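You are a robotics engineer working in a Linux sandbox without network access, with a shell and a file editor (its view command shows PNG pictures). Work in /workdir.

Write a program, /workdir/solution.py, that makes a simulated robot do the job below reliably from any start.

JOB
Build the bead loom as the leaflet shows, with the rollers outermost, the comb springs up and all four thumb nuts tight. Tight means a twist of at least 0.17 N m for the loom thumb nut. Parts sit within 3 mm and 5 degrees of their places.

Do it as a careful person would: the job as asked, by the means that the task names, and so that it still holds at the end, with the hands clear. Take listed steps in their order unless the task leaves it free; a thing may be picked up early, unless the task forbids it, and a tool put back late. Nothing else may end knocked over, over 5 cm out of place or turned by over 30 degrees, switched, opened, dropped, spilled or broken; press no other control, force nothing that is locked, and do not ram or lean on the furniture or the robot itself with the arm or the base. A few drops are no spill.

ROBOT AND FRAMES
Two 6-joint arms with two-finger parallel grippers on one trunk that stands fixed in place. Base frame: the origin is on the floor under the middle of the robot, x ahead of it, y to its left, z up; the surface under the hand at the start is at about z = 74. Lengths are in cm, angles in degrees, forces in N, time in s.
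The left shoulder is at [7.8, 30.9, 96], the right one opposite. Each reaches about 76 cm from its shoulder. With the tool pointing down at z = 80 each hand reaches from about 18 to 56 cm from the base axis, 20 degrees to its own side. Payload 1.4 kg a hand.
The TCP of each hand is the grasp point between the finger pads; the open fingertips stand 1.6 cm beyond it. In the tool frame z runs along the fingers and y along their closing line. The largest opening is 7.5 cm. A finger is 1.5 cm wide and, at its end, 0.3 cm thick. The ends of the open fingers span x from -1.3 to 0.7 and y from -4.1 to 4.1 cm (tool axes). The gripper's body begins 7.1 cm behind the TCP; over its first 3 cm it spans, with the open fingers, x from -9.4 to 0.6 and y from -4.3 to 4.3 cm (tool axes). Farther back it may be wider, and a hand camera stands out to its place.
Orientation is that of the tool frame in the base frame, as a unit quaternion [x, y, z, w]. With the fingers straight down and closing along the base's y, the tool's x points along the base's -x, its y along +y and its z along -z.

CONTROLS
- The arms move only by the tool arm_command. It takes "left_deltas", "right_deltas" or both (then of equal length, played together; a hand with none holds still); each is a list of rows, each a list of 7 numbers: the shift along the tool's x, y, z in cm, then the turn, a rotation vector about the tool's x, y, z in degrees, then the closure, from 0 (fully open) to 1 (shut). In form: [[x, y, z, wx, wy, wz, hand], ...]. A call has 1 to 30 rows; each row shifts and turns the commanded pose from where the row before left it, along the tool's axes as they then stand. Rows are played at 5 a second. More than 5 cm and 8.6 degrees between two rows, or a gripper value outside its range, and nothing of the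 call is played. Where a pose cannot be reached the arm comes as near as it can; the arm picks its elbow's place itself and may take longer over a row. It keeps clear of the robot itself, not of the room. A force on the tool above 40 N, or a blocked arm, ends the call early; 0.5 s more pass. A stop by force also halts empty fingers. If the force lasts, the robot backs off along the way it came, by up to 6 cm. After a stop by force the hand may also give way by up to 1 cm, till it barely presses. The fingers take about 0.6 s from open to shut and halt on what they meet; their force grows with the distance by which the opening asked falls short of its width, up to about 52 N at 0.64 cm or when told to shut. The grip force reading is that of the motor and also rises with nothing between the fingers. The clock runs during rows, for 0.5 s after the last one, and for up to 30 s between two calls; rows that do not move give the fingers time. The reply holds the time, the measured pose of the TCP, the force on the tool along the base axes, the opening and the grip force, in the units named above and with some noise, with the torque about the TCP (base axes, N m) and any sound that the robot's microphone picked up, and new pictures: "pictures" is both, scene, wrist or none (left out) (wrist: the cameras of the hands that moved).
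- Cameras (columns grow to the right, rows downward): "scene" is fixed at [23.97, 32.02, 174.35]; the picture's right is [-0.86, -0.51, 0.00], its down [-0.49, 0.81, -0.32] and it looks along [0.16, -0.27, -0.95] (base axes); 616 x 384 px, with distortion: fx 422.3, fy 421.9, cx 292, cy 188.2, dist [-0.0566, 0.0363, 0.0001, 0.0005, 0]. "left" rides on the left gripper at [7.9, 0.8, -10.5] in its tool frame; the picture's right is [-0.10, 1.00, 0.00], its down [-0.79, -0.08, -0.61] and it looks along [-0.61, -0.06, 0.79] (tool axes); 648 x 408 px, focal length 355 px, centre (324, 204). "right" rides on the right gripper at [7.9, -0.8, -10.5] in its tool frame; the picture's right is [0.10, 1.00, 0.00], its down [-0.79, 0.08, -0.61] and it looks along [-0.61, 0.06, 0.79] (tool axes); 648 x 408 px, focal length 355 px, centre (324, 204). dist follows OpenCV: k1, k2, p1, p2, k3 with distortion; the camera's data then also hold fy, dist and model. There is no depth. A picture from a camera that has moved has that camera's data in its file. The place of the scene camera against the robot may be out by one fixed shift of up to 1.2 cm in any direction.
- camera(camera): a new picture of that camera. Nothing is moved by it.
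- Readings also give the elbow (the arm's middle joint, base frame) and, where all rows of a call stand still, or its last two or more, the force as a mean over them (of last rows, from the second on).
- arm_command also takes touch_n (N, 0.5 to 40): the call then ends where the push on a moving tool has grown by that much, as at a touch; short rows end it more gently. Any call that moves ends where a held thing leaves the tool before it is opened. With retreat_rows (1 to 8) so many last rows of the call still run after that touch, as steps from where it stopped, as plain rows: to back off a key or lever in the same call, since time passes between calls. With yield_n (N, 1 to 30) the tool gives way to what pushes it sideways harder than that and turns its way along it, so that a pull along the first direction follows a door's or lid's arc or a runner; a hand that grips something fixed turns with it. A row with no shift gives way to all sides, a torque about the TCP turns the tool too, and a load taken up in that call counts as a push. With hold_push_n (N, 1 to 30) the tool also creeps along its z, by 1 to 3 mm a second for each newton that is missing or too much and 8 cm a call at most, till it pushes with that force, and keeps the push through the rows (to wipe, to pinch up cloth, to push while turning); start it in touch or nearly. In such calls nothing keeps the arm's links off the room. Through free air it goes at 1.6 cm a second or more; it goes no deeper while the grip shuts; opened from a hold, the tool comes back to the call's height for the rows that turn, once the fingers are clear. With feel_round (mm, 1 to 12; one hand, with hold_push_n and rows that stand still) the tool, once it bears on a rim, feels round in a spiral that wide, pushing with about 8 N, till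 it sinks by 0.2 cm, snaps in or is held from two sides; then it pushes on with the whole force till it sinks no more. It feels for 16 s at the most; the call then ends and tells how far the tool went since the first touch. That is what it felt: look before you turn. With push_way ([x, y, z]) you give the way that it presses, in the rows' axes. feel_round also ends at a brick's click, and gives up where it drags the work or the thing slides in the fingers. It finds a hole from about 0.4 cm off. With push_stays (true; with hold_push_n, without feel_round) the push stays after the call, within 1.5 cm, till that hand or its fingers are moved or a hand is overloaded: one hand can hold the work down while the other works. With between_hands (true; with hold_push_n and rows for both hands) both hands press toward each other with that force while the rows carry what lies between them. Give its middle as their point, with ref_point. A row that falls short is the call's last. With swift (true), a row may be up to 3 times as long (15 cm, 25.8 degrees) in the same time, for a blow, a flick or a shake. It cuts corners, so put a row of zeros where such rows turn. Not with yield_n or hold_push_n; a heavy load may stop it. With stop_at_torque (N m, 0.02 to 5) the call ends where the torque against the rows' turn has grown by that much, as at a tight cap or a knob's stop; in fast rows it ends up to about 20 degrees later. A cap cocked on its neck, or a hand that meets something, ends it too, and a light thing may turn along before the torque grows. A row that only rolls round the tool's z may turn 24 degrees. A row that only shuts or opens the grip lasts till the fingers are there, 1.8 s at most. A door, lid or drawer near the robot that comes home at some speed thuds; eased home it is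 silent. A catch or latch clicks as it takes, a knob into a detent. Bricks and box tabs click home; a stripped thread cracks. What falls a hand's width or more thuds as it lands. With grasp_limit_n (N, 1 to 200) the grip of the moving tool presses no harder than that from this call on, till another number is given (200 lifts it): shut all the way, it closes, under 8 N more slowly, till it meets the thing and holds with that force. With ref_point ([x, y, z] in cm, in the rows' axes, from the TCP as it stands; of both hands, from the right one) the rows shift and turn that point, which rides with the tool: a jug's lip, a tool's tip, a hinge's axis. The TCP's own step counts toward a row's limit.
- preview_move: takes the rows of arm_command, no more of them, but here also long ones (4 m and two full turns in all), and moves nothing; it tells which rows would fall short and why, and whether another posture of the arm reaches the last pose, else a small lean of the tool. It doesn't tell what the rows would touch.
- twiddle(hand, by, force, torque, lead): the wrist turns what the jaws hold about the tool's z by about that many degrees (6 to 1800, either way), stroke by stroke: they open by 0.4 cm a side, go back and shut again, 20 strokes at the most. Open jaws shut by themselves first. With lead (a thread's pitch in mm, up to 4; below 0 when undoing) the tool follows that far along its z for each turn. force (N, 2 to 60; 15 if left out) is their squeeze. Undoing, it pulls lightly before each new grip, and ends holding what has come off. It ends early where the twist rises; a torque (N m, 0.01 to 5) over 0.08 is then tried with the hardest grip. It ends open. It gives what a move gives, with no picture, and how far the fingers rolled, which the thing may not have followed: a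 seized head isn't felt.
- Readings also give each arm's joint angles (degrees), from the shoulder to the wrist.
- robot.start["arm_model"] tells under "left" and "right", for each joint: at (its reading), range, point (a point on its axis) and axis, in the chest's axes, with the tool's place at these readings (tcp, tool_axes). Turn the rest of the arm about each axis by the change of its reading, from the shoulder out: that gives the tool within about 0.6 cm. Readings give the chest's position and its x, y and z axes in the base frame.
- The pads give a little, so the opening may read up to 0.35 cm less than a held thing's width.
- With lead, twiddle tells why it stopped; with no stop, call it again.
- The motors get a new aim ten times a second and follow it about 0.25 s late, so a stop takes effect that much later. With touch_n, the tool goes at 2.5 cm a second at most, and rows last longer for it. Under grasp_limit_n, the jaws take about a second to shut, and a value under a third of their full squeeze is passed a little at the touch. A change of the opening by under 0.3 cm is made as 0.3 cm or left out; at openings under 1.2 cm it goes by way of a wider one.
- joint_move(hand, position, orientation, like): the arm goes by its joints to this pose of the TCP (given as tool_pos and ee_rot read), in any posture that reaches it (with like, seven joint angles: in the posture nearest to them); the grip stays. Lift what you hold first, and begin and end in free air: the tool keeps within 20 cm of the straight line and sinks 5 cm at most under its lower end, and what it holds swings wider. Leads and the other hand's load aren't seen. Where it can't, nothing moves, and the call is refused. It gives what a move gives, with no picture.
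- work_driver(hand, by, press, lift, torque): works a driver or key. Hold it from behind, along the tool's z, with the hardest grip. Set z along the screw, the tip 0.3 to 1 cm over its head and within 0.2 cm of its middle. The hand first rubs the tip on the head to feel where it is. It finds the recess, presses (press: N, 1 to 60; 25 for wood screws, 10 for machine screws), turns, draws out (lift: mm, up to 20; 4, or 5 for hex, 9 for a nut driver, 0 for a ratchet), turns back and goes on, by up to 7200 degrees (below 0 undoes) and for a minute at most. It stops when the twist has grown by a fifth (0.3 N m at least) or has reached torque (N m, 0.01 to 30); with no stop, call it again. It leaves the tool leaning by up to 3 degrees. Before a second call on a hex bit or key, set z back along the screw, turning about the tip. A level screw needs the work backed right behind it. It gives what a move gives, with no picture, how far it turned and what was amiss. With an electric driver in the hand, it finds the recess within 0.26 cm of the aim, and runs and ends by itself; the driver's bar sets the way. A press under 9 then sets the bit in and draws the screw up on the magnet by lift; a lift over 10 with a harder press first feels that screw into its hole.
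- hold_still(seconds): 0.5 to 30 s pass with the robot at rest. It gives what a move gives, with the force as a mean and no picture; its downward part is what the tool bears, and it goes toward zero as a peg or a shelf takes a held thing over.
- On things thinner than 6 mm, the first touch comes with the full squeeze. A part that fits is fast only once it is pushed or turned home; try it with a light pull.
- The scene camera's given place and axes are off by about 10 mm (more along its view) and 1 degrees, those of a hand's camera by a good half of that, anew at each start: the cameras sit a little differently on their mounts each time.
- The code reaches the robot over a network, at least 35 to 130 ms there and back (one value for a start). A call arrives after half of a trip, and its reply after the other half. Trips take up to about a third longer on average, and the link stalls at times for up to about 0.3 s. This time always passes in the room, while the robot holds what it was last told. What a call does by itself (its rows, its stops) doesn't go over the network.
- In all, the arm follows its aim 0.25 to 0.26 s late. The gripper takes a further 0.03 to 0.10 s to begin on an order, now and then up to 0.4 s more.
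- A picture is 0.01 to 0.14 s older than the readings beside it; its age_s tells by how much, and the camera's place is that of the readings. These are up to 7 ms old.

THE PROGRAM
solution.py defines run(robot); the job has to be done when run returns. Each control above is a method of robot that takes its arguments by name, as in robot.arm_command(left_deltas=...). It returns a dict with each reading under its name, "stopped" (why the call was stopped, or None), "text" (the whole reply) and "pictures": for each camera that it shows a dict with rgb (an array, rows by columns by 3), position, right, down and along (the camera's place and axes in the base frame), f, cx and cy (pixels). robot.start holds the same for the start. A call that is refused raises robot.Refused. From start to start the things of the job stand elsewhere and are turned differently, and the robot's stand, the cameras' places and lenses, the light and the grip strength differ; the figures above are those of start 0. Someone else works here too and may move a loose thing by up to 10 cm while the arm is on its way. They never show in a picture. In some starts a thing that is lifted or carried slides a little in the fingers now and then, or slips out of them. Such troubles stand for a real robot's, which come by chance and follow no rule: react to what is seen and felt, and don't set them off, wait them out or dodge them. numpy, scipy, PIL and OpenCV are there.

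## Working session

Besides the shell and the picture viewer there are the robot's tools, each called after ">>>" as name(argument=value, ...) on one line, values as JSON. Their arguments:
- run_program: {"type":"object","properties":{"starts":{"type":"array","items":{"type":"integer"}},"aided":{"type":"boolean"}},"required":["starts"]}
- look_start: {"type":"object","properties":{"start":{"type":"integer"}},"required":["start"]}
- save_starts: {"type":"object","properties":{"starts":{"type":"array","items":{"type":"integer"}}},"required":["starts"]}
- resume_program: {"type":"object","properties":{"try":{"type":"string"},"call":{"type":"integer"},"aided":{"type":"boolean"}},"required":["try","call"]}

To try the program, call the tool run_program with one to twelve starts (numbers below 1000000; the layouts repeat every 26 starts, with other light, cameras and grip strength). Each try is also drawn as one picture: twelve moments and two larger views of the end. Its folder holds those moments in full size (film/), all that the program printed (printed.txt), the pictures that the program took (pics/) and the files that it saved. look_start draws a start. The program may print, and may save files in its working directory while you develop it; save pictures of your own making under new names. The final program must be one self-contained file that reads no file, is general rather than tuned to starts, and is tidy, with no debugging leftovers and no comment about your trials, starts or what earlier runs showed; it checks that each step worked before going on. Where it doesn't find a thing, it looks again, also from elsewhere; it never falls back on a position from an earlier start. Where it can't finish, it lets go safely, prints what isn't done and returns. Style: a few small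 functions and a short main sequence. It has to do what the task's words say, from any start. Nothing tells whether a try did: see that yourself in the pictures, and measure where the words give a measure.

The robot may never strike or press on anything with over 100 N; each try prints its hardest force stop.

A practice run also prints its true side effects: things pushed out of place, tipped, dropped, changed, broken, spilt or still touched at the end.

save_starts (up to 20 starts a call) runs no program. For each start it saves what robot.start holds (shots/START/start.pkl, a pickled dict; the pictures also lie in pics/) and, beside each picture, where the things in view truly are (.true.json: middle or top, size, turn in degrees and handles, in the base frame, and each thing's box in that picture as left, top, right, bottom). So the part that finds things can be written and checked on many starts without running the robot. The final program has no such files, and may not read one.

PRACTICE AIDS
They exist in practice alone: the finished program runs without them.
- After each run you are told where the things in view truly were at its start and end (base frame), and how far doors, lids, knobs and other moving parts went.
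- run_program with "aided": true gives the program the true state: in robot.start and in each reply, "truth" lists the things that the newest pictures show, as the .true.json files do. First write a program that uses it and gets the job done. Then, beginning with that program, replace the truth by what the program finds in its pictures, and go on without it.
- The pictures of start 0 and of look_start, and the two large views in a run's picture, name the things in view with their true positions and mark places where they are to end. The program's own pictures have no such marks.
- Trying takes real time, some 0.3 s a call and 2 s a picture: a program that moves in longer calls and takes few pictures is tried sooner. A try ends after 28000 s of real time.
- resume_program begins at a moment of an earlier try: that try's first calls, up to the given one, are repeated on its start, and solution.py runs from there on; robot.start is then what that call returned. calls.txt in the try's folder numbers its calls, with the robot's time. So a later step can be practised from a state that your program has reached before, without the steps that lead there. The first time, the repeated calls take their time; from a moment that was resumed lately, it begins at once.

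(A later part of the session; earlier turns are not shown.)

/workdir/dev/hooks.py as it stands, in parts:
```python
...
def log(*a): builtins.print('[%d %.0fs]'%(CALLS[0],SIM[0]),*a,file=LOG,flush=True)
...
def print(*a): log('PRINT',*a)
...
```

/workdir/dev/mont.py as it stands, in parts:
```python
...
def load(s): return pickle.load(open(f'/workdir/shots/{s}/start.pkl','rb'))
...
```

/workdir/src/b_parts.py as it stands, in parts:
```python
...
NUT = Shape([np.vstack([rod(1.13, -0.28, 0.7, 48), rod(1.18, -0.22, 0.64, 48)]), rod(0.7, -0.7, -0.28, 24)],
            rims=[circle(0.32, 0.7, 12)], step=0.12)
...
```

>>> run_program(starts=[0,2,4,5,10,14,19,25], aided=true)

```text
start 0: the program ran to its end; ended at 766 s after 371 calls; force stops 0; side effects: loom nut is still touched; picture: runs/020_start0/film.png
truly, at the start (base frame, cm): loom base middle [47.3, 7.1, 75.1], turned -90.0 degrees; loom cheek middle [47.6, 34.6, 78.5], turned -69.0 degrees; saddle cap middle [61.5, 22.6, 74.7], turned -87.0 degrees; loom cheek middle [52.8, 36.6, 78.5], turned 111.0 degrees; saddle cap middle [60.7, 1.1, 74.7], turned -74.0 degrees; loom cheek middle [57.9, 38.5, 78.5], turned -69.0 degrees; saddle cap middle [63.3, -19.7, 74.7], turned 169.0 degrees; loom cheek middle [63.1, 40.5, 78.5], turned -69.0 degrees; saddle cap middle [61.1, -32.2, 74.7], turned 48.0 degrees; warp roller middle [42.3, -16.7, 75.9], turned -90.0 degrees; comb bar middle [42.3, -26.9, 75.9], turned -90.0 degrees; warp roller middle [42.3, -22.1, 75.9], turned -90.0 degrees; comb bar middle [42.3, -31.5, 75.9], turned -90.0 degrees; loom thumb nut middle [34.3, -37.8, 74.7], turned -52.0 degrees; loom thumb nut middle [58.8, -12.8, 74.7], turned -26.0 degrees; loom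 thumb nut middle [53.1, -36.3, 74.7], turned -46.0 degrees
truly, at the end (base frame, cm): loom base middle [47.3, 7.1, 75.1], turned -90.0 degrees; loom cheek middle [51.8, 19.6, 78.8], turned 90.0 degrees; saddle cap middle [51.8, 19.7, 81.3], turned -89.0 degrees; loom cheek middle [52.8, 36.6, 78.5], turned 111.0 degrees; saddle cap middle [60.7, 1.1, 74.7], turned -74.0 degrees; loom cheek middle [57.9, 38.5, 78.5], turned -69.0 degrees; saddle cap middle [63.3, -19.7, 74.7], turned 169.0 degrees; loom cheek middle [63.1, 40.5, 78.5], turned -69.0 degrees; saddle cap middle [61.1, -32.2, 74.7], turned 48.0 degrees; warp roller middle [42.3, -16.7, 75.9], turned -90.0 degrees; comb bar middle [42.3, -26.9, 75.9], turned -90.0 degrees; warp roller middle [42.3, -22.1, 75.9], turned -90.0 degrees; comb bar middle [42.3, -31.5, 75.9], turned -90.0 degrees; loom thumb nut middle [51.8, 19.6, 82.7], turned 49.0 degrees; loom thumb nut middle [58.8, -12.8, 74.7], turned -26.0 degrees; loom thumb nut middle [53.1, -36.3, 74.7], turned -46.0 degrees

start 2: the program ran to its end; ended at 418 s after 196 calls; force stops 0; side effects: none; picture: runs/020_start2/film.png
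truly, at the start (base frame, cm): loom base middle [40.2, 0.0, 75.1], turned -90.0 degrees; loom cheek middle [36.0, 32.7, 78.5], turned -112.0 degrees; saddle cap middle [53.5, 17.1, 74.7], turned 37.0 degrees; loom cheek middle [41.1, 30.7, 78.5], turned 68.0 degrees; saddle cap middle [54.1, 5.4, 74.7], turned -92.0 degrees; loom cheek middle [46.2, 28.6, 78.5], turned -112.0 degrees; saddle cap middle [54.8, -5.8, 74.7], turned -88.0 degrees; loom cheek middle [51.3, 26.6, 78.5], turned -112.0 degrees; saddle cap middle [55.0, -20.3, 74.7], turned -76.0 degrees; warp roller middle [35.2, -23.8, 75.9], turned -90.0 degrees; comb bar middle [43.3, -42.7, 75.2], turned -44.0 degrees; warp roller middle [54.2, -39.6, 75.2], turned 148.0 degrees; comb bar middle [29.6, -44.0, 75.2], turned -67.0 degrees; loom thumb nut middle [48.3, -23.8, 74.7], turned 96.0 degrees; loom thumb nut middle [25.5, -16.3, 74.7], turned -149.0 degrees; loom thumb nut middle [55.8, -29.5, 74.7], turned -120.0 degrees
truly, at the end (base frame, cm): loom base middle [40.2, 0.0, 75.1], turned -90.0 degrees; loom cheek middle [35.7, 12.5, 78.7], turned 90.0 degrees; saddle cap middle [35.7, 12.6, 81.3], turned -90.0 degrees; loom cheek middle [41.1, 30.7, 78.5], turned 68.0 degrees; saddle cap middle [54.1, 5.4, 74.7], turned -92.0 degrees; loom cheek middle [46.2, 28.6, 78.5], turned -112.0 degrees; saddle cap middle [54.8, -5.8, 74.7], turned -88.0 degrees; loom cheek middle [51.3, 26.6, 78.5], turned -112.0 degrees; saddle cap middle [55.0, -20.3, 74.7], turned -76.0 degrees; warp roller middle [35.2, -23.8, 75.9], turned -90.0 degrees; comb bar middle [43.3, -42.7, 75.2], turned -44.0 degrees; warp roller middle [54.2, -39.6, 75.2], turned 148.0 degrees; comb bar middle [29.6, -44.0,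 75.2], turned -67.0 degrees; loom thumb nut middle [48.3, -23.8, 74.7], turned 96.0 degrees; loom thumb nut middle [51.0, -34.5, 74.7], turned 140.0 degrees; loom thumb nut middle [25.6, -16.3, 74.7], turned -149.0 degrees

start 4: the program ran to its end; ended at 731 s after 371 calls; force stops 0; side effects: none; picture: runs/020_start4/film.png
truly, at the start (base frame, cm): loom base middle [50.8, 3.5, 75.1], turned -90.0 degrees; loom cheek middle [41.7, 34.1, 78.5], turned -93.0 degrees; saddle cap middle [61.3, 24.6, 74.7], turned 56.0 degrees; loom cheek middle [47.2, 33.9, 78.5], turned 87.0 degrees; saddle cap middle [64.3, 17.2, 74.7], turned -69.0 degrees; loom cheek middle [52.6, 33.6, 78.5], turned -93.0 degrees; saddle cap middle [68.6, -18.6, 74.7], turned -43.0 degrees; loom cheek middle [58.1, 33.3, 78.5], turned -93.0 degrees; saddle cap middle [62.6, -38.6, 74.7], turned 60.0 degrees; warp roller middle [45.8, -20.3, 75.9], turned -90.0 degrees; comb bar middle [45.8, -30.5, 75.9], turned -90.0 degrees; warp roller middle [45.8, -25.7, 75.9], turned -90.0 degrees; comb bar middle [40.8, -40.9, 75.2], turned 55.0 degrees; loom thumb nut middle [57.6, -35.1, 74.7], turned -59.0 degrees; loom thumb nut middle [63.0, -20.5, 74.7], turned 156.0 degrees; loom thumb nut middle [66.3, -30.7, 74.7], turned 12.0 degrees
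truly, at the end (base frame, cm): loom base middle [50.8, 3.5, 75.1], turned -90.0 degrees; loom cheek middle [55.3, -9.0, 78.7], turned -90.0 degrees; saddle cap middle [55.3, -9.1, 81.3], turned 91.0 degrees; loom cheek middle [47.2, 33.9, 78.5], turned 87.0 degrees; saddle cap middle [64.3, 17.2, 74.7], turned -69.0 degrees; loom cheek middle [52.6, 33.6, 78.5], turned -93.0 degrees; saddle cap middle [68.6, -18.6, 74.7], turned -43.0 degrees; loom cheek middle [58.1, 33.3, 78.5], turned -93.0 degrees; saddle cap middle [62.6, -38.6, 74.7], turned 60.0 degrees; warp roller middle [45.8, -20.3, 75.9], turned -90.0 degrees; comb bar middle [45.8, -30.5, 75.9], turned -90.0 degrees; warp roller middle [45.8, -25.7, 75.9], turned -90.0 degrees; comb bar middle [40.8, -40.9, 75.2], turned 55.0 degrees; loom thumb nut middle [57.6, -35.1, 74.7], turned -59.0 degrees; loom thumb nut middle [63.0, -20.5, 74.7], turned 156.0 degrees; loom thumb nut middle [66.3, -30.7, 74.7], turned 12.0 degrees

start 5: the program ran to its end; ended at 556 s after 249 calls; force stops 0; side effects: loom base is still touched; picture: runs/020_start5/film.png
truly, at the start (base frame, cm): loom base middle [36.7, 10.6, 75.1], turned -90.0 degrees; loom cheek middle [30.9, 43.4, 78.5], turned -104.0 degrees; saddle cap middle [50.8, 29.0, 74.7], turned -71.0 degrees; loom cheek middle [36.2, 42.1, 78.5], turned 76.0 degrees; saddle cap middle [49.5, 16.6, 74.7], turned -73.0 degrees; loom cheek middle [41.6, 40.7, 78.5], turned -104.0 degrees; saddle cap middle [52.3, 7.5, 74.7], turned -117.0 degrees; loom cheek middle [46.9, 39.4, 78.5], turned -104.0 degrees; saddle cap middle [52.7, -28.6, 74.7], turned 164.0 degrees; warp roller middle [31.0, -13.0, 75.9], turned -90.0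 degrees; comb bar middle [31.0, -23.2, 75.9], turned -90.0 degrees; warp roller middle [43.7, -33.3, 75.2], turned 153.0 degrees; comb bar middle [31.0, -27.8, 75.9], turned -90.0 degrees; loom thumb nut middle [55.5, -14.7, 74.7], turned 62.0 degrees; loom thumb nut middle [47.8, -15.2, 74.7], turned -36.0 degrees; loom thumb nut middle [55.8, -23.1, 74.7], turned 49.0 degrees
truly, at the end (base frame, cm): loom base middle [25.6, 6.7, 75.0], turned -11.0 degrees; loom cheek middle [30.9, 43.4, 78.5], turned -104.0 degrees; saddle cap middle [50.8, 29.0, 74.7], turned -71.0 degrees; loom cheek middle [37.0, -0.1, 78.7], turned -11.0 degrees; saddle cap middle [37.0, -0.1, 81.3], turned -11.0 degrees; loom cheek middle [41.6, 40.7, 78.5], turned -104.0 degrees; saddle cap middle [52.3, 7.5, 74.7], turned -117.0 degrees; loom cheek middle [46.9, 39.4, 78.5], turned -104.0 degrees; saddle cap middle [52.7, -28.6, 74.7], turned 164.0 degrees; warp roller middle [31.0, -13.0, 75.9], turned -90.0 degrees; comb bar middle [31.0, -23.2, 75.9], turned -90.0 degrees; warp roller middle [43.7, -33.3, 75.2], turned 153.0 degrees; comb bar middle [31.0, -27.8, 75.9], turned -90.0 degrees; loom thumb nut middle [55.5, -14.7, 74.7], turned 62.0 degrees; loom thumb nut middle [37.0, -0.1, 83.0], turned -49.0 degrees; loom thumb nut middle [55.8, -23.1, 74.7], turned 49.0 degrees

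start 10: the program ran to its end; ended at 502 s after 329 calls; force stops 0; side effects: loom cheek is still touched; loom saddle is still touched; picture: runs/020_start10/film.png
truly, at the start (base frame, cm): loom base middle [47.3, 14.2, 75.1], turned -90.0 degrees; loom cheek middle [37.4, 44.9, 78.5], turned -91.0 degrees; saddle cap middle [59.6, 31.7, 74.7], turned -97.0 degrees; loom cheek middle [42.9, 44.8, 78.5], turned 89.0 degrees; saddle cap middle [62.2, 17.8, 74.7], turned -81.0 degrees; loom cheek middle [48.4, 44.7, 78.5], turned -91.0 degrees; saddle cap middle [60.8, 9.2, 74.7], turned -90.0 degrees; loom cheek middle [53.9, 44.6, 78.5], turned -91.0 degrees; saddle cap middle [61.7, -1.1, 74.7], turned -92.0 degrees; warp roller middle [41.8, -9.5, 75.9], turned -87.0 degrees; comb bar middle [42.3, -19.7, 75.9], turned -87.0 degrees; warp roller middle [42.0, -14.9, 75.9], turned -87.0 degrees; comb bar middle [47.7, -28.9, 75.2], turned 128.0 degrees; loom thumb nut middle [53.8, -28.9, 74.7], turned -41.0 degrees; loom thumb nut middle [55.2, -8.0, 74.7], turned 21.0 degrees; loom thumb nut middle [64.8, -26.6, 74.7], turned 159.0 degrees
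truly, at the end (base frame, cm): loom base middle [47.3, 14.2, 75.1], turned -90.0 degrees; loom cheek middle [46.7, 10.1, 80.2], turned -178.0 degrees; saddle cap middle [46.7, 9.9, 82.9], turned -179.0 degrees; loom cheek middle [42.9, 44.8, 78.5], turned 89.0 degrees; saddle cap middle [62.2, 17.8, 74.7], turned -81.0 degrees; loom cheek middle [48.4, 44.7, 78.5], turned -91.0 degrees; saddle cap middle [60.8, 9.2, 74.7], turned -90.0 degrees; loom cheek middle [53.9, 44.6, 78.5], turned -91.0 degrees; saddle cap middle [61.7, -1.1, 74.7], turned -92.0 degrees; warp roller middle [41.8, -9.5, 75.9], turned -87.0 degrees; comb bar middle [42.3, -19.7, 75.9], turned -87.0 degrees; warp roller middle [42.0, -14.9, 75.9], turned -87.0 degrees; comb bar middle [47.7, -28.9, 75.2], turned 128.0 degrees; loom thumb nut middle [53.8, -28.9, 74.7], turned -41.0 degrees; loom thumb nut middle [55.2, -8.0, 74.7], turned 21.0 degrees; loom thumb nut middle [64.8, -26.6, 74.7], turned 159.0 degrees

start 14: the program ran to its end; ended at 774 s after 371 calls; force stops 0; side effects: loom nut is still touched; picture: runs/020_start14/film.png
truly, at the start (base frame, cm): loom base middle [47.3, 7.1, 75.1], turned -90.0 degrees; loom cheek middle [38.3, 36.5, 78.5], turned -89.0 degrees; saddle cap middle [61.1, 22.1, 74.7], turned -101.0 degrees; loom cheek middle [43.8, 36.6, 78.5], turned 91.0 degrees; saddle cap middle [61.6, 11.6, 74.7], turned -122.0 degrees; loom cheek middle [49.3, 36.7, 78.5], turned -89.0 degrees; saddle cap middle [62.5, 2.8, 74.7], turned -83.0 degrees; loom cheek middle [54.8, 36.7, 78.5], turned -89.0 degrees; saddle cap middle [60.7, -8.9, 74.7], turned -89.0 degrees; warp roller middle [40.1, -13.9, 75.5], turned 43.0 degrees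; comb bar middle [42.3, -26.9, 75.9], turned -90.0 degrees; warp roller middle [54.9, -35.8, 75.2], turned -96.0 degrees; comb bar middle [42.3, -31.5, 75.9], turned -90.0 degrees; loom thumb nut middle [64.9, -26.6, 74.7], turned -45.0 degrees; loom thumb nut middle [60.9, -21.8, 74.7], turned -125.0 degrees; loom thumb nut middle [32.2, -8.1, 74.7], turned -135.0 degrees
truly, at the end (base frame, cm): loom base middle [47.1, 7.2, 75.1], turned -91.0 degrees; loom cheek middle [51.8, 19.6, 78.7], turned 88.0 degrees; saddle cap middle [51.8, 19.6, 81.3], turned -92.0 degrees; saddle cap middle [61.6, 11.6, 74.7], turned -122.0 degrees; loom cheek middle [49.3, 36.7, 78.5], turned -89.0 degrees; saddle cap middle [62.5, 2.8, 74.7], turned -83.0 degrees; loom cheek middle [54.8, 36.7, 78.5], turned -89.0 degrees; saddle cap middle [60.7, -8.9, 74.7], turned -89.0 degrees; warp roller middle [40.1, -13.9, 75.5], turned 43.0 degrees; comb bar middle [42.3, -26.9, 75.9], turned -90.0 degrees; warp roller middle [54.9, -35.8, 75.2], turned -96.0 degrees; comb bar middle [42.3, -31.5, 75.9], turned -90.0 degrees; loom thumb nut middle [64.9, -26.6, 74.7], turned -45.0 degrees; loom thumb nut middle [60.9, -21.8, 74.7], turned -125.0 degrees; loom thumb nut middle [51.8, 19.6, 82.7], turned 42.0 degrees; loom thumb nut middle [55.6, -15.2, 74.7], turned 96.0 degrees

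start 19: the program ran to its end; ended at 717 s after 318 calls; force stops 0; side effects: loom saddle is still touched; loom nut is still touched; picture: runs/020_start19/film.png
truly, at the start (base frame, cm): loom base middle [47.3, 14.2, 75.1], turned -90.0 degrees; loom cheek middle [40.6, 43.9, 78.5], turned -86.0 degrees; saddle cap middle [62.3, 30.2, 74.7], turned -105.0 degrees; loom cheek middle [46.1, 44.3, 78.5], turned 94.0 degrees; saddle cap middle [33.7, -0.3, 74.7], turned 129.0 degrees; loom cheek middle [51.5, 44.7, 78.5], turned -86.0 degrees; saddle cap middle [62.2, 13.5, 74.7], turned -81.0 degrees; loom cheek middle [57.0, 45.2, 78.5], turned -86.0 degrees; saddle cap middle [62.2, -0.3, 74.7], turned -104.0 degrees; warp roller middle [33.6, -11.7, 75.2], turned 150.0 degrees; comb bar middle [66.3, -20.4, 75.2], turned 162.0 degrees; warp roller middle [42.3, -15.0, 75.9], turned -90.0 degrees; comb bar middle [35.2, -29.1, 75.2], turned 179.0 degrees; loom thumb nut middle [54.4, -8.4, 74.7], turned -173.0 degrees; loom thumb nut middle [64.7, -8.3, 74.7], turned -124.0 degrees; loom thumb nut middle [50.8, -29.5, 74.7], turned -80.0 degrees
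truly, at the end (base frame, cm): loom base middle [47.3, 14.2, 75.1], turned -90.0 degrees; loom cheek middle [42.8, 26.7, 78.8], turned 90.0 degrees; saddle cap middle [62.3, 30.2, 74.7], turned -105.0 degrees; loom cheek middle [46.1, 44.3, 78.5], turned 94.0 degrees; saddle cap middle [42.8, 26.7, 81.4], turned -88.0 degrees; loom cheek middle [51.5, 44.7, 78.5], turned -86.0 degrees; saddle cap middle [62.2, 13.5, 74.7], turned -81.0 degrees; loom cheek middle [57.0, 45.2, 78.5], turned -86.0 degrees; saddle cap middle [62.2, -0.3, 74.7], turned -104.0 degrees; warp roller middle [33.6, -11.7, 75.2], turned 150.0 degrees; comb bar middle [66.3, -20.4, 75.2], turned 162.0 degrees; warp roller middle [42.3, -15.0, 75.9], turned -90.0 degrees; comb bar middle [35.2, -29.1, 75.2], turned 179.0 degrees; loom thumb nut middle [42.8, 26.8, 82.7], turned -105.0 degrees; loom thumb nut middle [64.7, -8.3, 74.7], turned -124.0 degrees; loom thumb nut middle [50.8, -29.5, 74.7], turned -80.0 degrees

start 25: the program ran to its end; ended at 694 s after 371 calls; force stops 0; side effects: loom nut is still touched; picture: runs/020_start25/film.png
truly, at the start (base frame, cm): loom base middle [47.3, 14.2, 75.1], turned -90.0 degrees; loom cheek middle [38.6, 47.0, 78.5], turned -103.0 degrees; saddle cap middle [59.9, 33.2, 74.7], turned -85.0 degrees; loom cheek middle [43.9, 45.8, 78.5], turned 77.0 degrees; saddle cap middle [62.0, 19.7, 74.7], turned -94.0 degrees; loom cheek middle [49.3, 44.5, 78.5], turned -103.0 degrees; saddle cap middle [61.2, 9.2, 74.7], turned -75.0 degrees; loom cheek middle [54.7, 43.3, 78.5], turned -103.0 degrees; saddle cap middle [63.7, -9.7, 74.7], turned -22.0 degrees; warp roller middle [42.3, -9.6, 75.9], turned -90.0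 degrees; comb bar middle [38.5, -30.1, 75.2], turned -94.0 degrees; warp roller middle [42.3, -15.0, 75.9], turned -90.0 degrees; comb bar middle [57.0, -26.3, 75.2], turned -153.0 degrees; loom thumb nut middle [56.5, -10.8, 74.7], turned -125.0 degrees; loom thumb nut middle [66.8, -22.7, 74.7], turned -77.0 degrees; loom thumb nut middle [35.6, -3.4, 74.7], turned 124.0 degrees
truly, at the end (base frame, cm): loom base middle [47.3, 14.1, 75.1], turned -90.0 degrees; loom cheek middle [51.9, 1.6, 78.8], turned -90.0 degrees; saddle cap middle [51.9, 1.6, 81.3], turned -89.0 degrees; loom cheek middle [43.9, 45.8, 78.5], turned 77.0 degrees; saddle cap middle [62.0, 19.7, 74.7], turned -94.0 degrees; loom cheek middle [49.3, 44.5, 78.5], turned -103.0 degrees; loom cheek middle [54.7, 43.3, 78.5], turned -103.0 degrees; saddle cap middle [63.7, -9.7, 74.7], turned -22.0 degrees; warp roller middle [42.3, -9.6, 75.9], turned -90.0 degrees; comb bar middle [38.5, -30.1, 75.2], turned -94.0 degrees; warp roller middle [42.3, -15.0, 75.9], turned -90.0 degrees; comb bar middle [57.0, -26.3, 75.2], turned -153.0 degrees; loom thumb nut middle [56.5, -10.8, 74.7], turned -125.0 degrees; loom thumb nut middle [66.8, -22.7, 74.7], turned -77.0 degrees; loom thumb nut middle [51.9, 1.6, 82.9], turned 166.0 degrees; loom thumb nut middle [62.9, -17.1, 74.7], turned -174.0 degrees
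```

```bash
cd /workdir; cat > dev/nl.sh <<'E'
# nl.sh RUN_startS head tail width
grep -E "PRINT|TEXT|SCREW|NUT |nutmiss|caught|fast|stroke|plan |CHECKPOINT|END|LOWER|Error" runs/$1/log.txt | grep -v "  v[0-9]" | awk '/thumb nut/{f=1} f' | sed -E "s/, 'tilt.*//; s/\{'centre': //; s/ +/ /g; s/\[ /[/g; s/ \]/]/g; s/([^0-9])0\./\1./g; s/'yaw': //" | sed -n "$2,$3p" | cut -c1-${4:-150}
E
for s in 0 2 4 5 10 14 19 25; do echo "== $s $(tail -1 runs/020_start$s/log.txt)"; grep PRINT runs/020_start$s/log.txt | cut -c1-150; done; bash dev/nl.sh 020_start0 1 90
```

```text
== 0 [370 763s] END real 1044 cpu 40
[343 707s] PRINT thumb nut: the thumb nut does not get tight
== 2 [196 418s] END real 475 cpu 41
[150 342s] PRINT thumb nut: the arm does not follow
[175 382s] PRINT thumb nut: the fingers do not get round the thumb nut
[196 418s] PRINT thumb nut: the fingers do not get round the thumb nut
== 4 [370 730s] END real 976 cpu 43
== 5 [249 556s] END real 709 cpu 44
[221 474s] PRINT thumb nut: the loom is not where it was
[235 516s] PRINT thumb nut: the loom is not to be seen
[249 556s] PRINT thumb nut: the loom is not to be seen
== 10 [329 502s] END real 718 cpu 42
[319 474s] PRINT cap: the loom is not where it was
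[324 489s] PRINT cap: the arm does not follow
[329 502s] PRINT cap: the arm does not follow
== 14 [370 769s] END real 1074 cpu 33
[287 591s] PRINT thumb nut: the thumb nut does not get tight
[316 657s] PRINT thumb nut: stopped in row 16 (left hand): the held thing left the tool; the commanded pose is now the measured one
== 19 [318 717s] END real 996 cpu 44
[279 621s] PRINT thumb nut: the thumb nut does not get tight
[305 686s] PRINT thumb nut: stopped in row 11 (left hand): the held thing left the tool; the commanded pose is now the measured one
[318 717s] PRINT thumb nut: stopped in row 13 (left hand): the held thing left the tool; the commanded pose is now the measured one
== 25 [370 690s] END real 980 cpu 51
[204 393s] PRINT thumb nut: the thumb nut is not where it was
[160 333s] plan thumb nut right seat None cost 2.9 w 2.4 pick [37.37 -37.52 75.9] [. -. -1.] put z [. . -1.]
[179 368s] CHECKPOINT taken real 426 cpu 33
[187 384s] LOWER off [-.13 .44 .6] [.69 .17 .65]
[194 395s] plan thumb nut left seat 1 cost .4 w 2.4 pick [35.79 1.69 75.77] [.12 .01 -.99] put z [-.01 .13 -.99]
[208 426s] CHECKPOINT taken real 490 cpu 35
[210 433s] nutmiss [-.03 .08 2.51] perp 1.45 tilt [.04 -.15] truth [51.8, 19.6, 85.8]
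[212 436s] nutmiss [.19 -.01 1.32] perp .80 tilt [.06 -.96] truth [52.0, 19.5, 84.6]
[220 444s] nutmiss [.16 -.04 .8] perp .48 tilt [-.14 -.46] truth [52.0, 19.5, 84.1]
[220 444s] LOWER off [.16 -.04 1.38] [-.14 -.46 .]
[226 451s] nutmiss [.08 . .07] perp .09 tilt [-.06 .1] truth [51.8, 19.5, 83.3]
[227 456s] SCREW stop False of 70 went [-.1 -.01 -.13 -.35 .28 -69.6] T [-.03 .04 .05] F [-3.8 .9 1.8] gap 2.2 grip 52.4 lag [-.51 2.02 -.58 -1.54 -.6
[228 457s] nutmiss [.01 -.03 .04] perp .04 tilt [-.07 .41] truth [51.8, 19.5, 83.3]
[234 464s] fast True
[236 467s] caught True
[241 477s] CHECKPOINT put real 564 cpu 37
[241 477s] stroke left lean 8 29 [[-10.82 49.32 65.45 66.9 8.79 104.66]
[244 485s] NUT [. .02 .6 .01 -.07] truth [51.7, 19.6, 83.3], 36.0
[246 488s] NUT [.01 -. .6 .09 -.09] truth [51.7, 19.6, 83.3], 36.0
[251 498s] SCREW stop False of 210 went [-.06 -.04 -.11 .22 .36 150.17] T [-.04 -.01 .1] F [2.3 -.2 .8] gap 2.27 grip 9.5 lag [.32 -1.17 1.27 .89 .94 
[255 506s] NUT [. -.02 .58 .18 -.21] truth [51.8, 19.6, 83.2], -165.0
[259 515s] SCREW stop False of 210 went [.02 .1 -.08 .12 -.36 150.65] T [-.11 -.03 .06] F [2.8 .8 2.1] gap 2.31 grip 10.4 lag [.34 -1.16 1.29 1.03 .46
[262 522s] NUT [-.01 -.03 .57 .05 -.31] truth [51.7, 19.6, 83.2], -14.0
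[266 532s] SCREW stop False of 210 went [-.08 -.09 -.05 .2 .22 150.] T [-.07 -.05 .09] F [4.5 -2.1 2.6] gap 2.27 grip 10.1 lag [.41 -1.08 1.24 .8 .86 
[270 539s] NUT [. -.05 .51 -.12 -.28] truth [51.8, 19.6, 83.1], 136.0
[273 548s] SCREW stop False of 210 went [-.05 .05 -.08 .18 -.2 150.39] T [-.07 -.04 .05] F [1.4 -.8 .1] gap 2.27 grip 9.6 lag [.37 -1.08 1.15 1.01 .55
[276 554s] NUT [. -.05 .46 -.35 -.28] truth [51.8, 19.6, 83.0], -73.0
[279 563s] SCREW stop False of 210 went [-.04 .01 -.06 -.11 .03 150.02] T [-.03 -.04 .08] F [3.5 -.7 2.1] gap 2.27 grip 10.7 lag [.33 -.85 .76 1.28 .7
[282 570s] NUT [. -.05 .4 -.42 -.36] truth [51.7, 19.6, 83.0], 77.0
[286 580s] SCREW stop False of 210 went [.01 -.14 -.06 -.24 .66 149.98] T [-.08 .02 .05] F [3.5 -1.6 2.] gap 2.27 grip 10.7 lag [.31 -.97 1.01 1.15 1.
[290 587s] NUT [. -.06 .35 -.4 -.26] truth [51.8, 19.6, 82.9], -132.0
[295 598s] SCREW stop False of 210 went [.06 .03 -.06 .17 -.12 150.36] T [-.07 -.04 .02] F [4.3 -1.2 1.6] gap 2.27 grip 12.8 lag [.34 -1.36 1.73 .71 .
[298 605s] NUT [. -.06 .29 -.53 -.16] truth [51.8, 19.6, 82.9], 19.0
[302 614s] SCREW stop False of 210 went [.04 -.09 -.09 -.12 .18 150.24] T [-.08 -.02 .08] F [2.4 -.5 -.2] gap 2.27 grip 10.1 lag [.4 -1.13 1.24 1.12 .
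[306 621s] NUT [.01 -.07 .2 -.51 -.2] truth [51.8, 19.6, 82.8], 168.0
[311 632s] SCREW stop False of 210 went [.03 .04 -.05 -.01 -.18 150.06] T [-.07 -.01 .07] F [4.3 -1.8 2.7] gap 2.27 grip 10.1 lag [.35 -1.09 1.23 1.02
[314 639s] NUT [. -.06 .2 -.56 -.22] truth [51.8, 19.6, 82.8], -41.0
[318 649s] SCREW stop False of 210 went [.01 -.11 -.09 -.08 .3 150.18] T [-.09 -.02 .11] F [5. -2.5 2.7] gap 2.27 grip 10.4 lag [.39 -1.11 1.2 1.07 .9
[322 656s] NUT [-. -.07 .13 -.59 -.27] truth [51.8, 19.6, 82.7], 109.0
[327 667s] SCREW stop False of 210 went [-.11 -.02 -.21 .36 .2 150.66] T [-.04 -.01 .12] F [1.8 -1.7 1.4] gap 2.34 grip 10.7 lag [.36 -1.21 1.12 1.03 
[330 673s] NUT [. -.06 .13 -.61 -.16] truth [51.8, 19.6, 82.7], 66.0
[333 684s] SCREW stop False of 210 went [.16 .55 -.19 -.08 -1.14 150.85] T [-.01 -.02 .13] F [4.8 -1.4 1.3] gap 2.34 grip 11.8 lag [.03 -1.2 1.06 1.48
[337 691s] NUT [-. -.07 .11 -.56 -.25] truth [51.8, 19.6, 82.7], 54.0
[341 701s] SCREW stop False of 210 went [-.09 .03 -.25 .68 -.14 150.8] T [.02 -.01 .14] F [2.8 -2.1 -.2] gap 2.31 grip 9.0 lag [.39 -1.51 1.57 .71 .58
[343 707s] PRINT thumb nut: the thumb nut does not get tight
[343 707s] CHECKPOINT trouble real 955 cpu 39
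[348 717s] stroke left lean 8 27 [[-10.8 49.86 64.44 65.23 8.87 89.51]
[351 725s] NUT [-.02 -.06 .14 -.39 -.2] truth [51.8, 19.6, 82.7], 52.0
[353 729s] NUT [-.01 -.07 .1 -.53 .32] truth [51.8, 19.6, 82.7], 52.0
[358 739s] TEXT arm_command stopped in row 9 (left hand): the torque grew by the amount asked; the commanded pose is now the measured one ['stopped in
[358 739s] SCREW stop True of 195 went [-.27 .15 -.25 -.38 .73 -108.16] T [-.01 .03 -.08] F [1.5 .9 .5] gap 2.34 grip 12.1 lag [-.05 -.38 -.22 -.05 . 
[362 744s] NUT [.16 -.11 .2 -.67 1.43] truth [52.0, 19.6, 82.7], 52.0
[367 759s] SCREW stop False of 16 went [.01 .21 -.08 -.03 .28 -13.09] T [.07 .03 .49] F [-3.8 .6 1.9] gap 2.2 grip 51.9 lag [-.21 1.98 -.44 -1.72 -.85
[370 763s] NUT [-.01 -.07 .06 -.7 .94] truth [51.8, 19.6, 82.7], 49.0
 if CALLS[0]>=MAXCALLS[0]: raise SystemError('call cap')
SystemError: call cap
[370 763s] END real 1044 cpu 40
```

```bash
cd /workdir; sed -i 's/cut -c1-${4:-150}/sed -E "s\/went \\[[^]]* ([^] ]+)\\]\/went \\1\/; s\/ F \\[[^]]*\\]\/\/; s\/SCREW stop \/S \/" | cut -c1-${4:-150}/' dev/nl.sh; for s in 0; do bash dev/nl.sh 020_start$s 34 50 | grep " S "; done; echo; bash dev/nl.sh 020_start14 1 90 | tail -32;  echo; bash dev/nl.sh 020_start19 1 90 | tail -24
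```

```text
[311 632s] S False of 210 went 150.06 T [-.07 -.01 .07] gap 2.27 grip 10.1 lag [.35 -1.09 1.23 1.02 .54 -.78]
[318 649s] S False of 210 went 150.18 T [-.09 -.02 .11] gap 2.27 grip 10.4 lag [.39 -1.11 1.2 1.07 .92 -.94]
[327 667s] S False of 210 went 150.66 T [-.04 -.01 .12] gap 2.34 grip 10.7 lag [.36 -1.21 1.12 1.03 .83 -1.38]
[333 684s] S False of 210 went 150.85 T [-.01 -.02 .13] gap 2.34 grip 11.8 lag [.03 -1.2 1.06 1.48 -.03 -1.25]
[341 701s] S False of 210 went 150.8 T [.02 -.01 .14] gap 2.31 grip 9.0 lag [.39 -1.51 1.57 .71 .58 -1.58]
[358 739s] S True of 195 went -108.16 T [-.01 .03 -.08] gap 2.34 grip 12.1 lag [-.05 -.38 -.22 -.05 . .05]

[285 586s] S False of 210 went 150.21 T [. -.02 .07] gap 2.31 grip 6.3 lag [.4 -1.39 1.25 1.16 .68 -.97]
[287 591s] PRINT thumb nut: the thumb nut does not get tight
[287 591s] CHECKPOINT trouble real 796 cpu 30
[292 602s] stroke left lean 8 29 [[-11.85 49.59 64.82 67.35 10.31 99.31]
[295 609s] NUT [.02 -.07 .15 -.48 -.55] truth [51.7, 19.6, 82.7], 53.0
[297 613s] NUT [.02 -.06 .13 -.45 -.38] truth [51.7, 19.6, 82.7], 53.0
[302 624s] S False of 210 went 150.96 T [-.01 -.02 .09] gap 2.31 grip 8.5 lag [.15 -1.43 1.21 1.42 -.13 -1.51]
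[306 632s] NUT [.01 -.06 .11 -.41 -.27] truth [51.7, 19.6, 82.7], 51.0
[309 641s] S False of 210 went 150.6 T [.03 -.01 .13] gap 2.31 grip 6.7 lag [.12 -1.29 1.09 1.45 -.22 -1.14]
[312 648s] NUT [.02 -.05 .12 -.5 -.18] truth [51.8, 19.6, 82.7], 49.0
[316 657s] TEXT arm_command stopped in row 16 (left hand): the held thing left the tool; the commanded pose is now the measured one ['stopped in row 1
[316 657s] PRINT thumb nut: stopped in row 16 (left hand): the held thing left the tool; the commanded pose is now the measured one
[316 657s] CHECKPOINT trouble real 894 cpu 31
[321 668s] stroke left lean 12 29 [[-13.7 51.14 61.73 71.56 13.74 108.64]
[324 676s] NUT [.01 -.05 .14 -.05 -.27] truth [51.8, 19.6, 82.7], 48.0
[326 680s] NUT [.02 -.05 .08 .22 -.22] truth [51.8, 19.6, 82.7], 48.0
[329 692s] S False of 210 went 150.73 T [-.04 -.02 .07] gap 2.22 grip 9.1 lag [-.75 1.91 -.55 1.09 -.59 -1.24]
[332 699s] NUT [.02 -.05 .11 .22 -.13] truth [51.8, 19.6, 82.7], 45.0
[336 710s] S False of 210 went 150.24 T [-.01 -.05 .08] gap 2.34 grip 9.7 lag [-.19 1.57 -.47 1.12 1.45 -1.23]
[340 717s] NUT [.01 -.06 .09 .42 -.21] truth [51.7, 19.6, 82.7], 44.0
[345 730s] S False of 210 went 150.1 T [-.04 -.02 .1] gap 2.34 grip 9.1 lag [-.29 1.72 -.73 1.01 1.34 -.98]
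[348 737s] NUT [.02 -.05 .11 .26 -.14] truth [51.8, 19.6, 82.7], 44.0
[353 744s] TEXT arm_command stopped in row 5 (left hand): the torque grew by the amount asked; the commanded pose is now the measured one ['stopped in
[353 744s] S True of 210 went -16.39 T [.03 -.07 .09] gap 2.46 grip 14.0 lag [-.05 -.38 -.22 -.05 . .05]
[357 749s] NUT [.03 -.06 .07 .32 -.2] truth [51.8, 19.6, 82.7], 43.0
[362 756s] TEXT arm_command stopped in row 7 (left hand): the torque grew by the amount asked; the commanded pose is now the measured one ['stopped in
[362 756s] S True of 16 went -1. T [. -.03 .21] gap 2.25 grip 56.4 lag [-.05 -.38 -.22 -.05 . .05]
[364 759s] CHECKPOINT tight real 1051 cpu 33
[364 759s] stroke left lean 8 29 [[-11.96 49.73 64.57 67.35 10.33 98.48]
 if CALLS[0]>=MAXCALLS[0]: raise SystemError('call cap')
SystemError: call cap
[370 769s] END real 1074 cpu 33

[274 613s] NUT [-.02 -.04 .09 -.5 -.56] truth [42.7, 26.6, 82.7], -92.0
[277 618s] TEXT arm_command stopped in row 4 (left hand): the torque grew by the amount asked; the commanded pose is now the measured one ['stopped in
[277 618s] S True of 210 went -33.38 T [-.06 -.09 -.14] gap 2.35 grip 10.6 lag [-.05 -.38 -.22 -.05 . .05]
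[279 621s] PRINT thumb nut: the thumb nut does not get tight
[279 621s] CHECKPOINT trouble real 850 cpu 42
[284 632s] stroke left lean 4 29 [[.41 23.49 108.45 46.15 1.56 106.75]
[287 640s] NUT [-.02 -.04 .1 -.11 -.63] truth [42.7, 26.6, 82.7], -91.0
[289 644s] NUT [-. -.06 .11 -.19 -.77] truth [42.7, 26.6, 82.7], -91.0
[293 655s] S False of 210 went 150.8 T [. -.02 .09] gap 2.35 grip 11.0 lag [-.61 -1.29 .97 1.47 -1.69 -1.36]
[297 663s] NUT [-. -.05 .09 -.43 -.84] truth [42.8, 26.7, 82.7], -97.0
[300 672s] S False of 210 went 150.75 T [.03 -.04 .12] gap 2.35 grip 10.0 lag [-.86 -1.45 1.42 .88 -2.41 -1.07]
[303 678s] NUT [. -.06 .1 -.39 -.88] truth [42.8, 26.6, 82.7], -103.0
[305 686s] TEXT arm_command stopped in row 11 (left hand): the held thing left the tool; the commanded pose is now the measured one ['stopped in row 1
[305 686s] PRINT thumb nut: stopped in row 11 (left hand): the held thing left the tool; the commanded pose is now the measured one
[305 686s] CHECKPOINT trouble real 953 cpu 43
[310 694s] stroke left lean 4 29 [[4.8 22.77 111.09 42.42 -6.26 102.53]
[313 704s] NUT [-.02 -.04 .16 -.61 -1.12] truth [42.7, 26.7, 82.7], -104.0
[315 707s] NUT [-.02 -.03 .12 -.95 -1.19] truth [42.7, 26.7, 82.7], -104.0
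[318 717s] TEXT arm_command stopped in row 13 (left hand): the held thing left the tool; the commanded pose is now the measured one ['stopped in row 1
[318 717s] PRINT thumb nut: stopped in row 13 (left hand): the held thing left the tool; the commanded pose is now the measured one
[318 717s] CHECKPOINT trouble real 996 cpu 43
 if TROUBLES[0]>=TROUBLES[1]: raise SystemError('too many troubles')
SystemError: too many troubles
[318 717s] END real 996 cpu 44
```

```bash
cd /workdir; bash dev/nl.sh 020_start5 1 90 | tail -22; echo; bash dev/nl.sh 020_start4 1 90 | tail -34 | head -14; echo;  bash dev/nl.sh 020_start25 1 90 | tail -20
```

```text
[189 387s] caught True
[193 396s] CHECKPOINT put real 467 cpu 34
[193 396s] stroke left lean 0 29 [[-44.32 35.22 91.3 53.97 -.96 97.73]
[197 411s] NUT [-.01 .05 .78 -.45 .22] truth [32.2, -1.9, 83.3], -15.0
[199 415s] NUT [-.01 .04 .79 -.7 .83] truth [32.2, -1.9, 83.3], -15.0
[202 424s] S False of 210 went 150.47 T [-.08 . .04] gap 2.3 grip 12.3 lag [.42 -1.26 1.25 -.55 -.45 -1.26]
[205 430s] NUT [-.01 .02 .73 -.83 1.34] truth [32.2, -1.9, 83.2], 135.0
[207 438s] S False of 210 went 150.68 T [-.1 . .05] gap 2.3 grip 11.5 lag [.48 -1.27 1.38 -.62 -.11 -1.52]
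[211 445s] NUT [-.02 .01 .67 -1.01 1.78] truth [32.2, -1.9, 83.2], -74.0
[213 453s] S False of 210 went 150.68 T [-.11 .04 .1] gap 2.34 grip 12.1 lag [.57 -1.21 1.38 -.67 -.17 -1.62]
[216 460s] NUT [-.03 . .62 -1.08 2.07] truth [32.2, -1.9, 83.1], 77.0
[218 467s] TEXT arm_command stopped in row 15 (left hand): the torque grew by the amount asked; the commanded pose is now the measured one ['stopped i
[218 467s] S True of 210 went -178.34 T [.02 -.12 -.04] gap 2.34 grip 12.9 lag [-.05 -.38 -.22 -.05 . .05]
[221 474s] PRINT thumb nut: the loom is not where it was
[221 474s] CHECKPOINT trouble real 568 cpu 36
[235 516s] PRINT thumb nut: the loom is not to be seen
[235 516s] CHECKPOINT trouble real 644 cpu 40
[249 556s] PRINT thumb nut: the loom is not to be seen
[249 556s] CHECKPOINT trouble real 709 cpu 44
 if TROUBLES[0]>=TROUBLES[1]: raise SystemError('too many troubles')
SystemError: too many troubles
[249 556s] END real 709 cpu 44

[270 539s] LOWER off [.1 .05 1.36] [.14 -.61 -.]
[276 547s] nutmiss [.02 .02 .05] perp .06 tilt [.06 -.3] truth [63.0, -20.5, 74.7]
[277 551s] S False of 70 went -69.48 T [-.07 -.04 .06] gap 2.28 grip 51.3 lag [.29 2.38 -.66 1.91 -1.05 -1.11]
[278 552s] nutmiss [-.03 . .13] perp .09 tilt [-.16 -.] truth [63.0, -20.5, 74.7]
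[285 561s] fast True
[287 564s] caught True
[291 573s] CHECKPOINT put real 735 cpu 40
[291 573s] stroke right lean 28 17 [[18.68 57.32 51.19 57.03 25.29 62.13]
[294 580s] NUT [.01 -.01 .58 .25 -.51] truth [63.0, -20.5, 74.7], 156.0
[296 583s] NUT [. -.02 .59 .3 -.46] truth [63.0, -20.5, 74.7], 156.0
[298 591s] S False of 120 went -119.44 T [.03 .02 .07] gap 2.32 grip 12.6 lag [.38 2.66 -1.33 2.28 -.98 -1.21]
[302 597s] NUT [.01 -.04 .58 .33 -.58] truth [63.0, -20.5, 74.7], 156.0
[307 607s] S False of 120 went -119.56 T [.04 -.01 .08] gap 2.31 grip 9.2 lag [.22 2.62 -1.3 2.36 -.76 -.93]
[310 613s] NUT [.01 -.04 .54 .33 -.67] truth [63.0, -20.5, 74.7], 156.0

[303 567s] NUT [.02 .03 .49 -.48 .27] truth [51.8, 1.6, 83.2], 166.0
[308 576s] S False of 120 went -119.92 T [. -.02 .06] gap 2.29 grip 11.2 lag [.51 2.34 -.65 1.81 . -1.07]
[311 582s] NUT [.02 .02 .46 -.49 .1] truth [51.8, 1.6, 83.1], 46.0
[315 590s] S False of 120 went -120.05 T [-.08 -.07 .06] gap 2.29 grip 12.1 lag [.57 2.38 -.78 2.03 -.06 -.96]
[319 596s] NUT [.02 .03 .44 -.55 .1] truth [51.8, 1.6, 83.1], -74.0
[324 606s] S False of 120 went -119.85 T [. .01 .04] gap 2.29 grip 11.3 lag [.66 2.31 -.53 1.87 -.2 -1.26]
[327 611s] NUT [.01 .03 .39 -.45 -.02] truth [51.8, 1.6, 83.1], 166.0
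[332 621s] S False of 120 went -119.93 T [-.06 -.02 .09] gap 2.29 grip 11.8 lag [.65 2.58 -1.16 2.36 -.05 -1.2]
[336 627s] NUT [.01 .02 .37 -.5 -.1] truth [51.8, 1.6, 83.0], 46.0
[341 636s] S False of 120 went -119.69 T [-.07 -.04 .06] gap 2.29 grip 11.6 lag [.55 2.45 -.83 2.11 -.2 -1.3]
[344 642s] NUT [.01 .02 .32 -.42 .03] truth [51.8, 1.6, 83.0], -74.0
[347 649s] S False of 120 went -119.65 T [-.04 -.03 .05] gap 2.29 grip 12.2 lag [.57 2.92 -1.83 2.99 -.06 -1.45]
[351 655s] NUT [. .03 .29 -.39 .09] truth [51.8, 1.6, 83.0], 166.0
[356 665s] S False of 120 went -119.89 T [-.05 -.03 .06] gap 2.29 grip 12.0 lag [.56 2.62 -1.1 2.04 -.1 -1.13]
[359 671s] NUT [. .02 .26 -.28 .03] truth [51.8, 1.6, 82.9], 46.0
[364 680s] S False of 120 went -119.57 T [-.02 -.1 .03] gap 2.29 grip 11.8 lag [.4 2.58 -1.1 2.17 -.36 -1.21]
[368 686s] NUT [.01 .01 .22 -.32 -.01] truth [51.8, 1.6, 82.9], -74.0
 if CALLS[0]>=MAXCALLS[0]: raise SystemError('call cap')
SystemError: call cap
[370 690s] END real 980 cpu 51
```

```bash
cd /workdir; cat > dev/pp.py <<'E'
import pickle,sys,numpy as np
np.set_printoptions(precision=1,suppress=True,linewidth=200)
P=pickle.load(open('/workdir/runs/%s/plays.pkl'%sys.argv[1],'rb'))
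for p in P:
    if int(sys.argv[2])<=p[0]<=int(sys.argv[3]):
        r=p[9]; n=p[1]; print(p[0],p[8],len(p[4]),'t%.1f'%p[6],'cmd',p[4][-1],'mot',p[5],'tcp',r[n+'_tool_pos'],'F',p[7],'gap',r[n+'_finger_gap'],(r['stopped'] or '')[:20])
        if len(sys.argv)>4: print(p[4])
E
python3 dev/pp.py 020_start5 215 223; python3 dev/pp.py 020_start5 220 220 v | tail -22; ls runs/020_start5/film
```

```text
215 follow 17 t458.9 cmd [-43.7  33.3  92.   52.8  -0.1  98.5] mot [-44.1  35.2  91.4  53.7  -1.1  97.6] tcp [32.13, -1.85, 83.83] F [2.0, -2.3, -0.2] gap 3.94 
216 rest 2 t459.9 cmd [-44.1  34.9  91.2  53.2  -0.6  98. ] mot [-44.2  35.3  91.4  53.7  -1.2  97.7] tcp [32.09, -1.89, 83.79] F [0.3, -0.6, -0.1] gap 3.94 
217 set_gap 4 t462.6 cmd [-44.1  34.9  91.2  53.2  -0.7  98.2] mot [-44.1  35.3  91.4  53.6  -1.2  97.7] tcp [32.12, -1.9, 83.79] F [-0.3, -0.1, 0.2] gap 2.34 
218 screw 17 t467.0 cmd [ -56.    33.9   93.1   52.9   -0.  -100.9] mot [-56.1  38.5  85.6  55.9   1.4 -68.8] tcp [32.31, -1.13, 83.93] F [-1.7, 4.2, -2.2] gap 2.34 stopped in row 15 (l
219 set_gap 4 t468.4 cmd [-56.   38.2  85.4  55.3   2.  -68.3] mot [-56.   38.6  84.9  55.9   1.5 -66.1] tcp [32.43, -1.23, 84.17] F [-1.3, 3.1, 0.3] gap 3.94 
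220 follow 15 t472.5 cmd [-43.7  33.3  92.   52.7  -0.1  98.6] mot [-43.4  35.3  91.5  51.6   0.2 101.1] tcp [33.61, -1.94, 83.66] F [2.3, -1.4, -0.5] gap 3.98 
221 rest 2 t473.6 cmd [-43.1  35.   91.2  50.9   0.9 101.7] mot [-43.1  35.4  91.5  51.5   0.3 103.8] tcp [33.98, -1.92, 83.6] F [0.0, 0.5, 1.6] gap 3.98 
222 set_gap 4 t475.7 cmd [-43.1  35.   91.2  50.9   0.8 104.3] mot [-43.1  35.5  91.4  51.5   0.3 106.5] tcp [34.18, -2.04, 83.6] F [-1.5, 0.0, 0.0] gap 3.98 
223 follow 6 t477.5 cmd [-43.3  30.3  84.6  61.4   0.2 106.6] mot [-43.3  33.   86.   60.3   0.2 109.2] tcp [34.13, -2.09, 87.49] F [-0.2, -0.4, -1.3] gap 3.98 
220 follow 15 t472.5 cmd [-43.7  33.3  92.   52.7  -0.1  98.6] mot [-43.4  35.3  91.5  51.6   0.2 101.1] tcp [33.61, -1.94, 83.66] F [2.3, -1.4, -0.5] gap 3.98 
[[-55.6  39.8  83.7  56.9   0.3 -65.1]
 [-54.9  42.7  79.1  59.5  -2.1 -55.2]
 [-54.   44.8  75.6  61.   -2.1 -41.2]
 [-52.8  46.4  72.8  62.2  -2.2 -27.4]
 [-51.4  47.4  70.9  63.   -2.2 -13.8]
 [-50.   47.9  70.2  63.3  -2.3  -0.2]
 [-48.6  47.6  70.7  63.1  -2.3  13.4]
 [-47.2  43.4  74.3  60.3  -2.3  27. ]
 [-45.9  42.   76.8  59.1  -2.3  40.8]
 [-44.9  40.2  80.2  57.7  -2.3  54.7]
 [-44.2  38.   84.   56.   -2.3  69. ]
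 [-43.7  35.7  88.   54.4  -0.1  83.6]
 [-43.7  33.3  92.   52.7  -0.1  98.6]
 [-43.7  33.3  92.   52.7  -0.1  98.6]
 [-43.7  33.3  92.   52.7  -0.1  98.6]]
00_0s.png
01_25s.png
02_50s.png
03_78s.png
04_103s.png
05_142s.png
06_179s.png
07_224s.png
08_282s.png
09_368s.png
10_459s.png
11_556s.png
```

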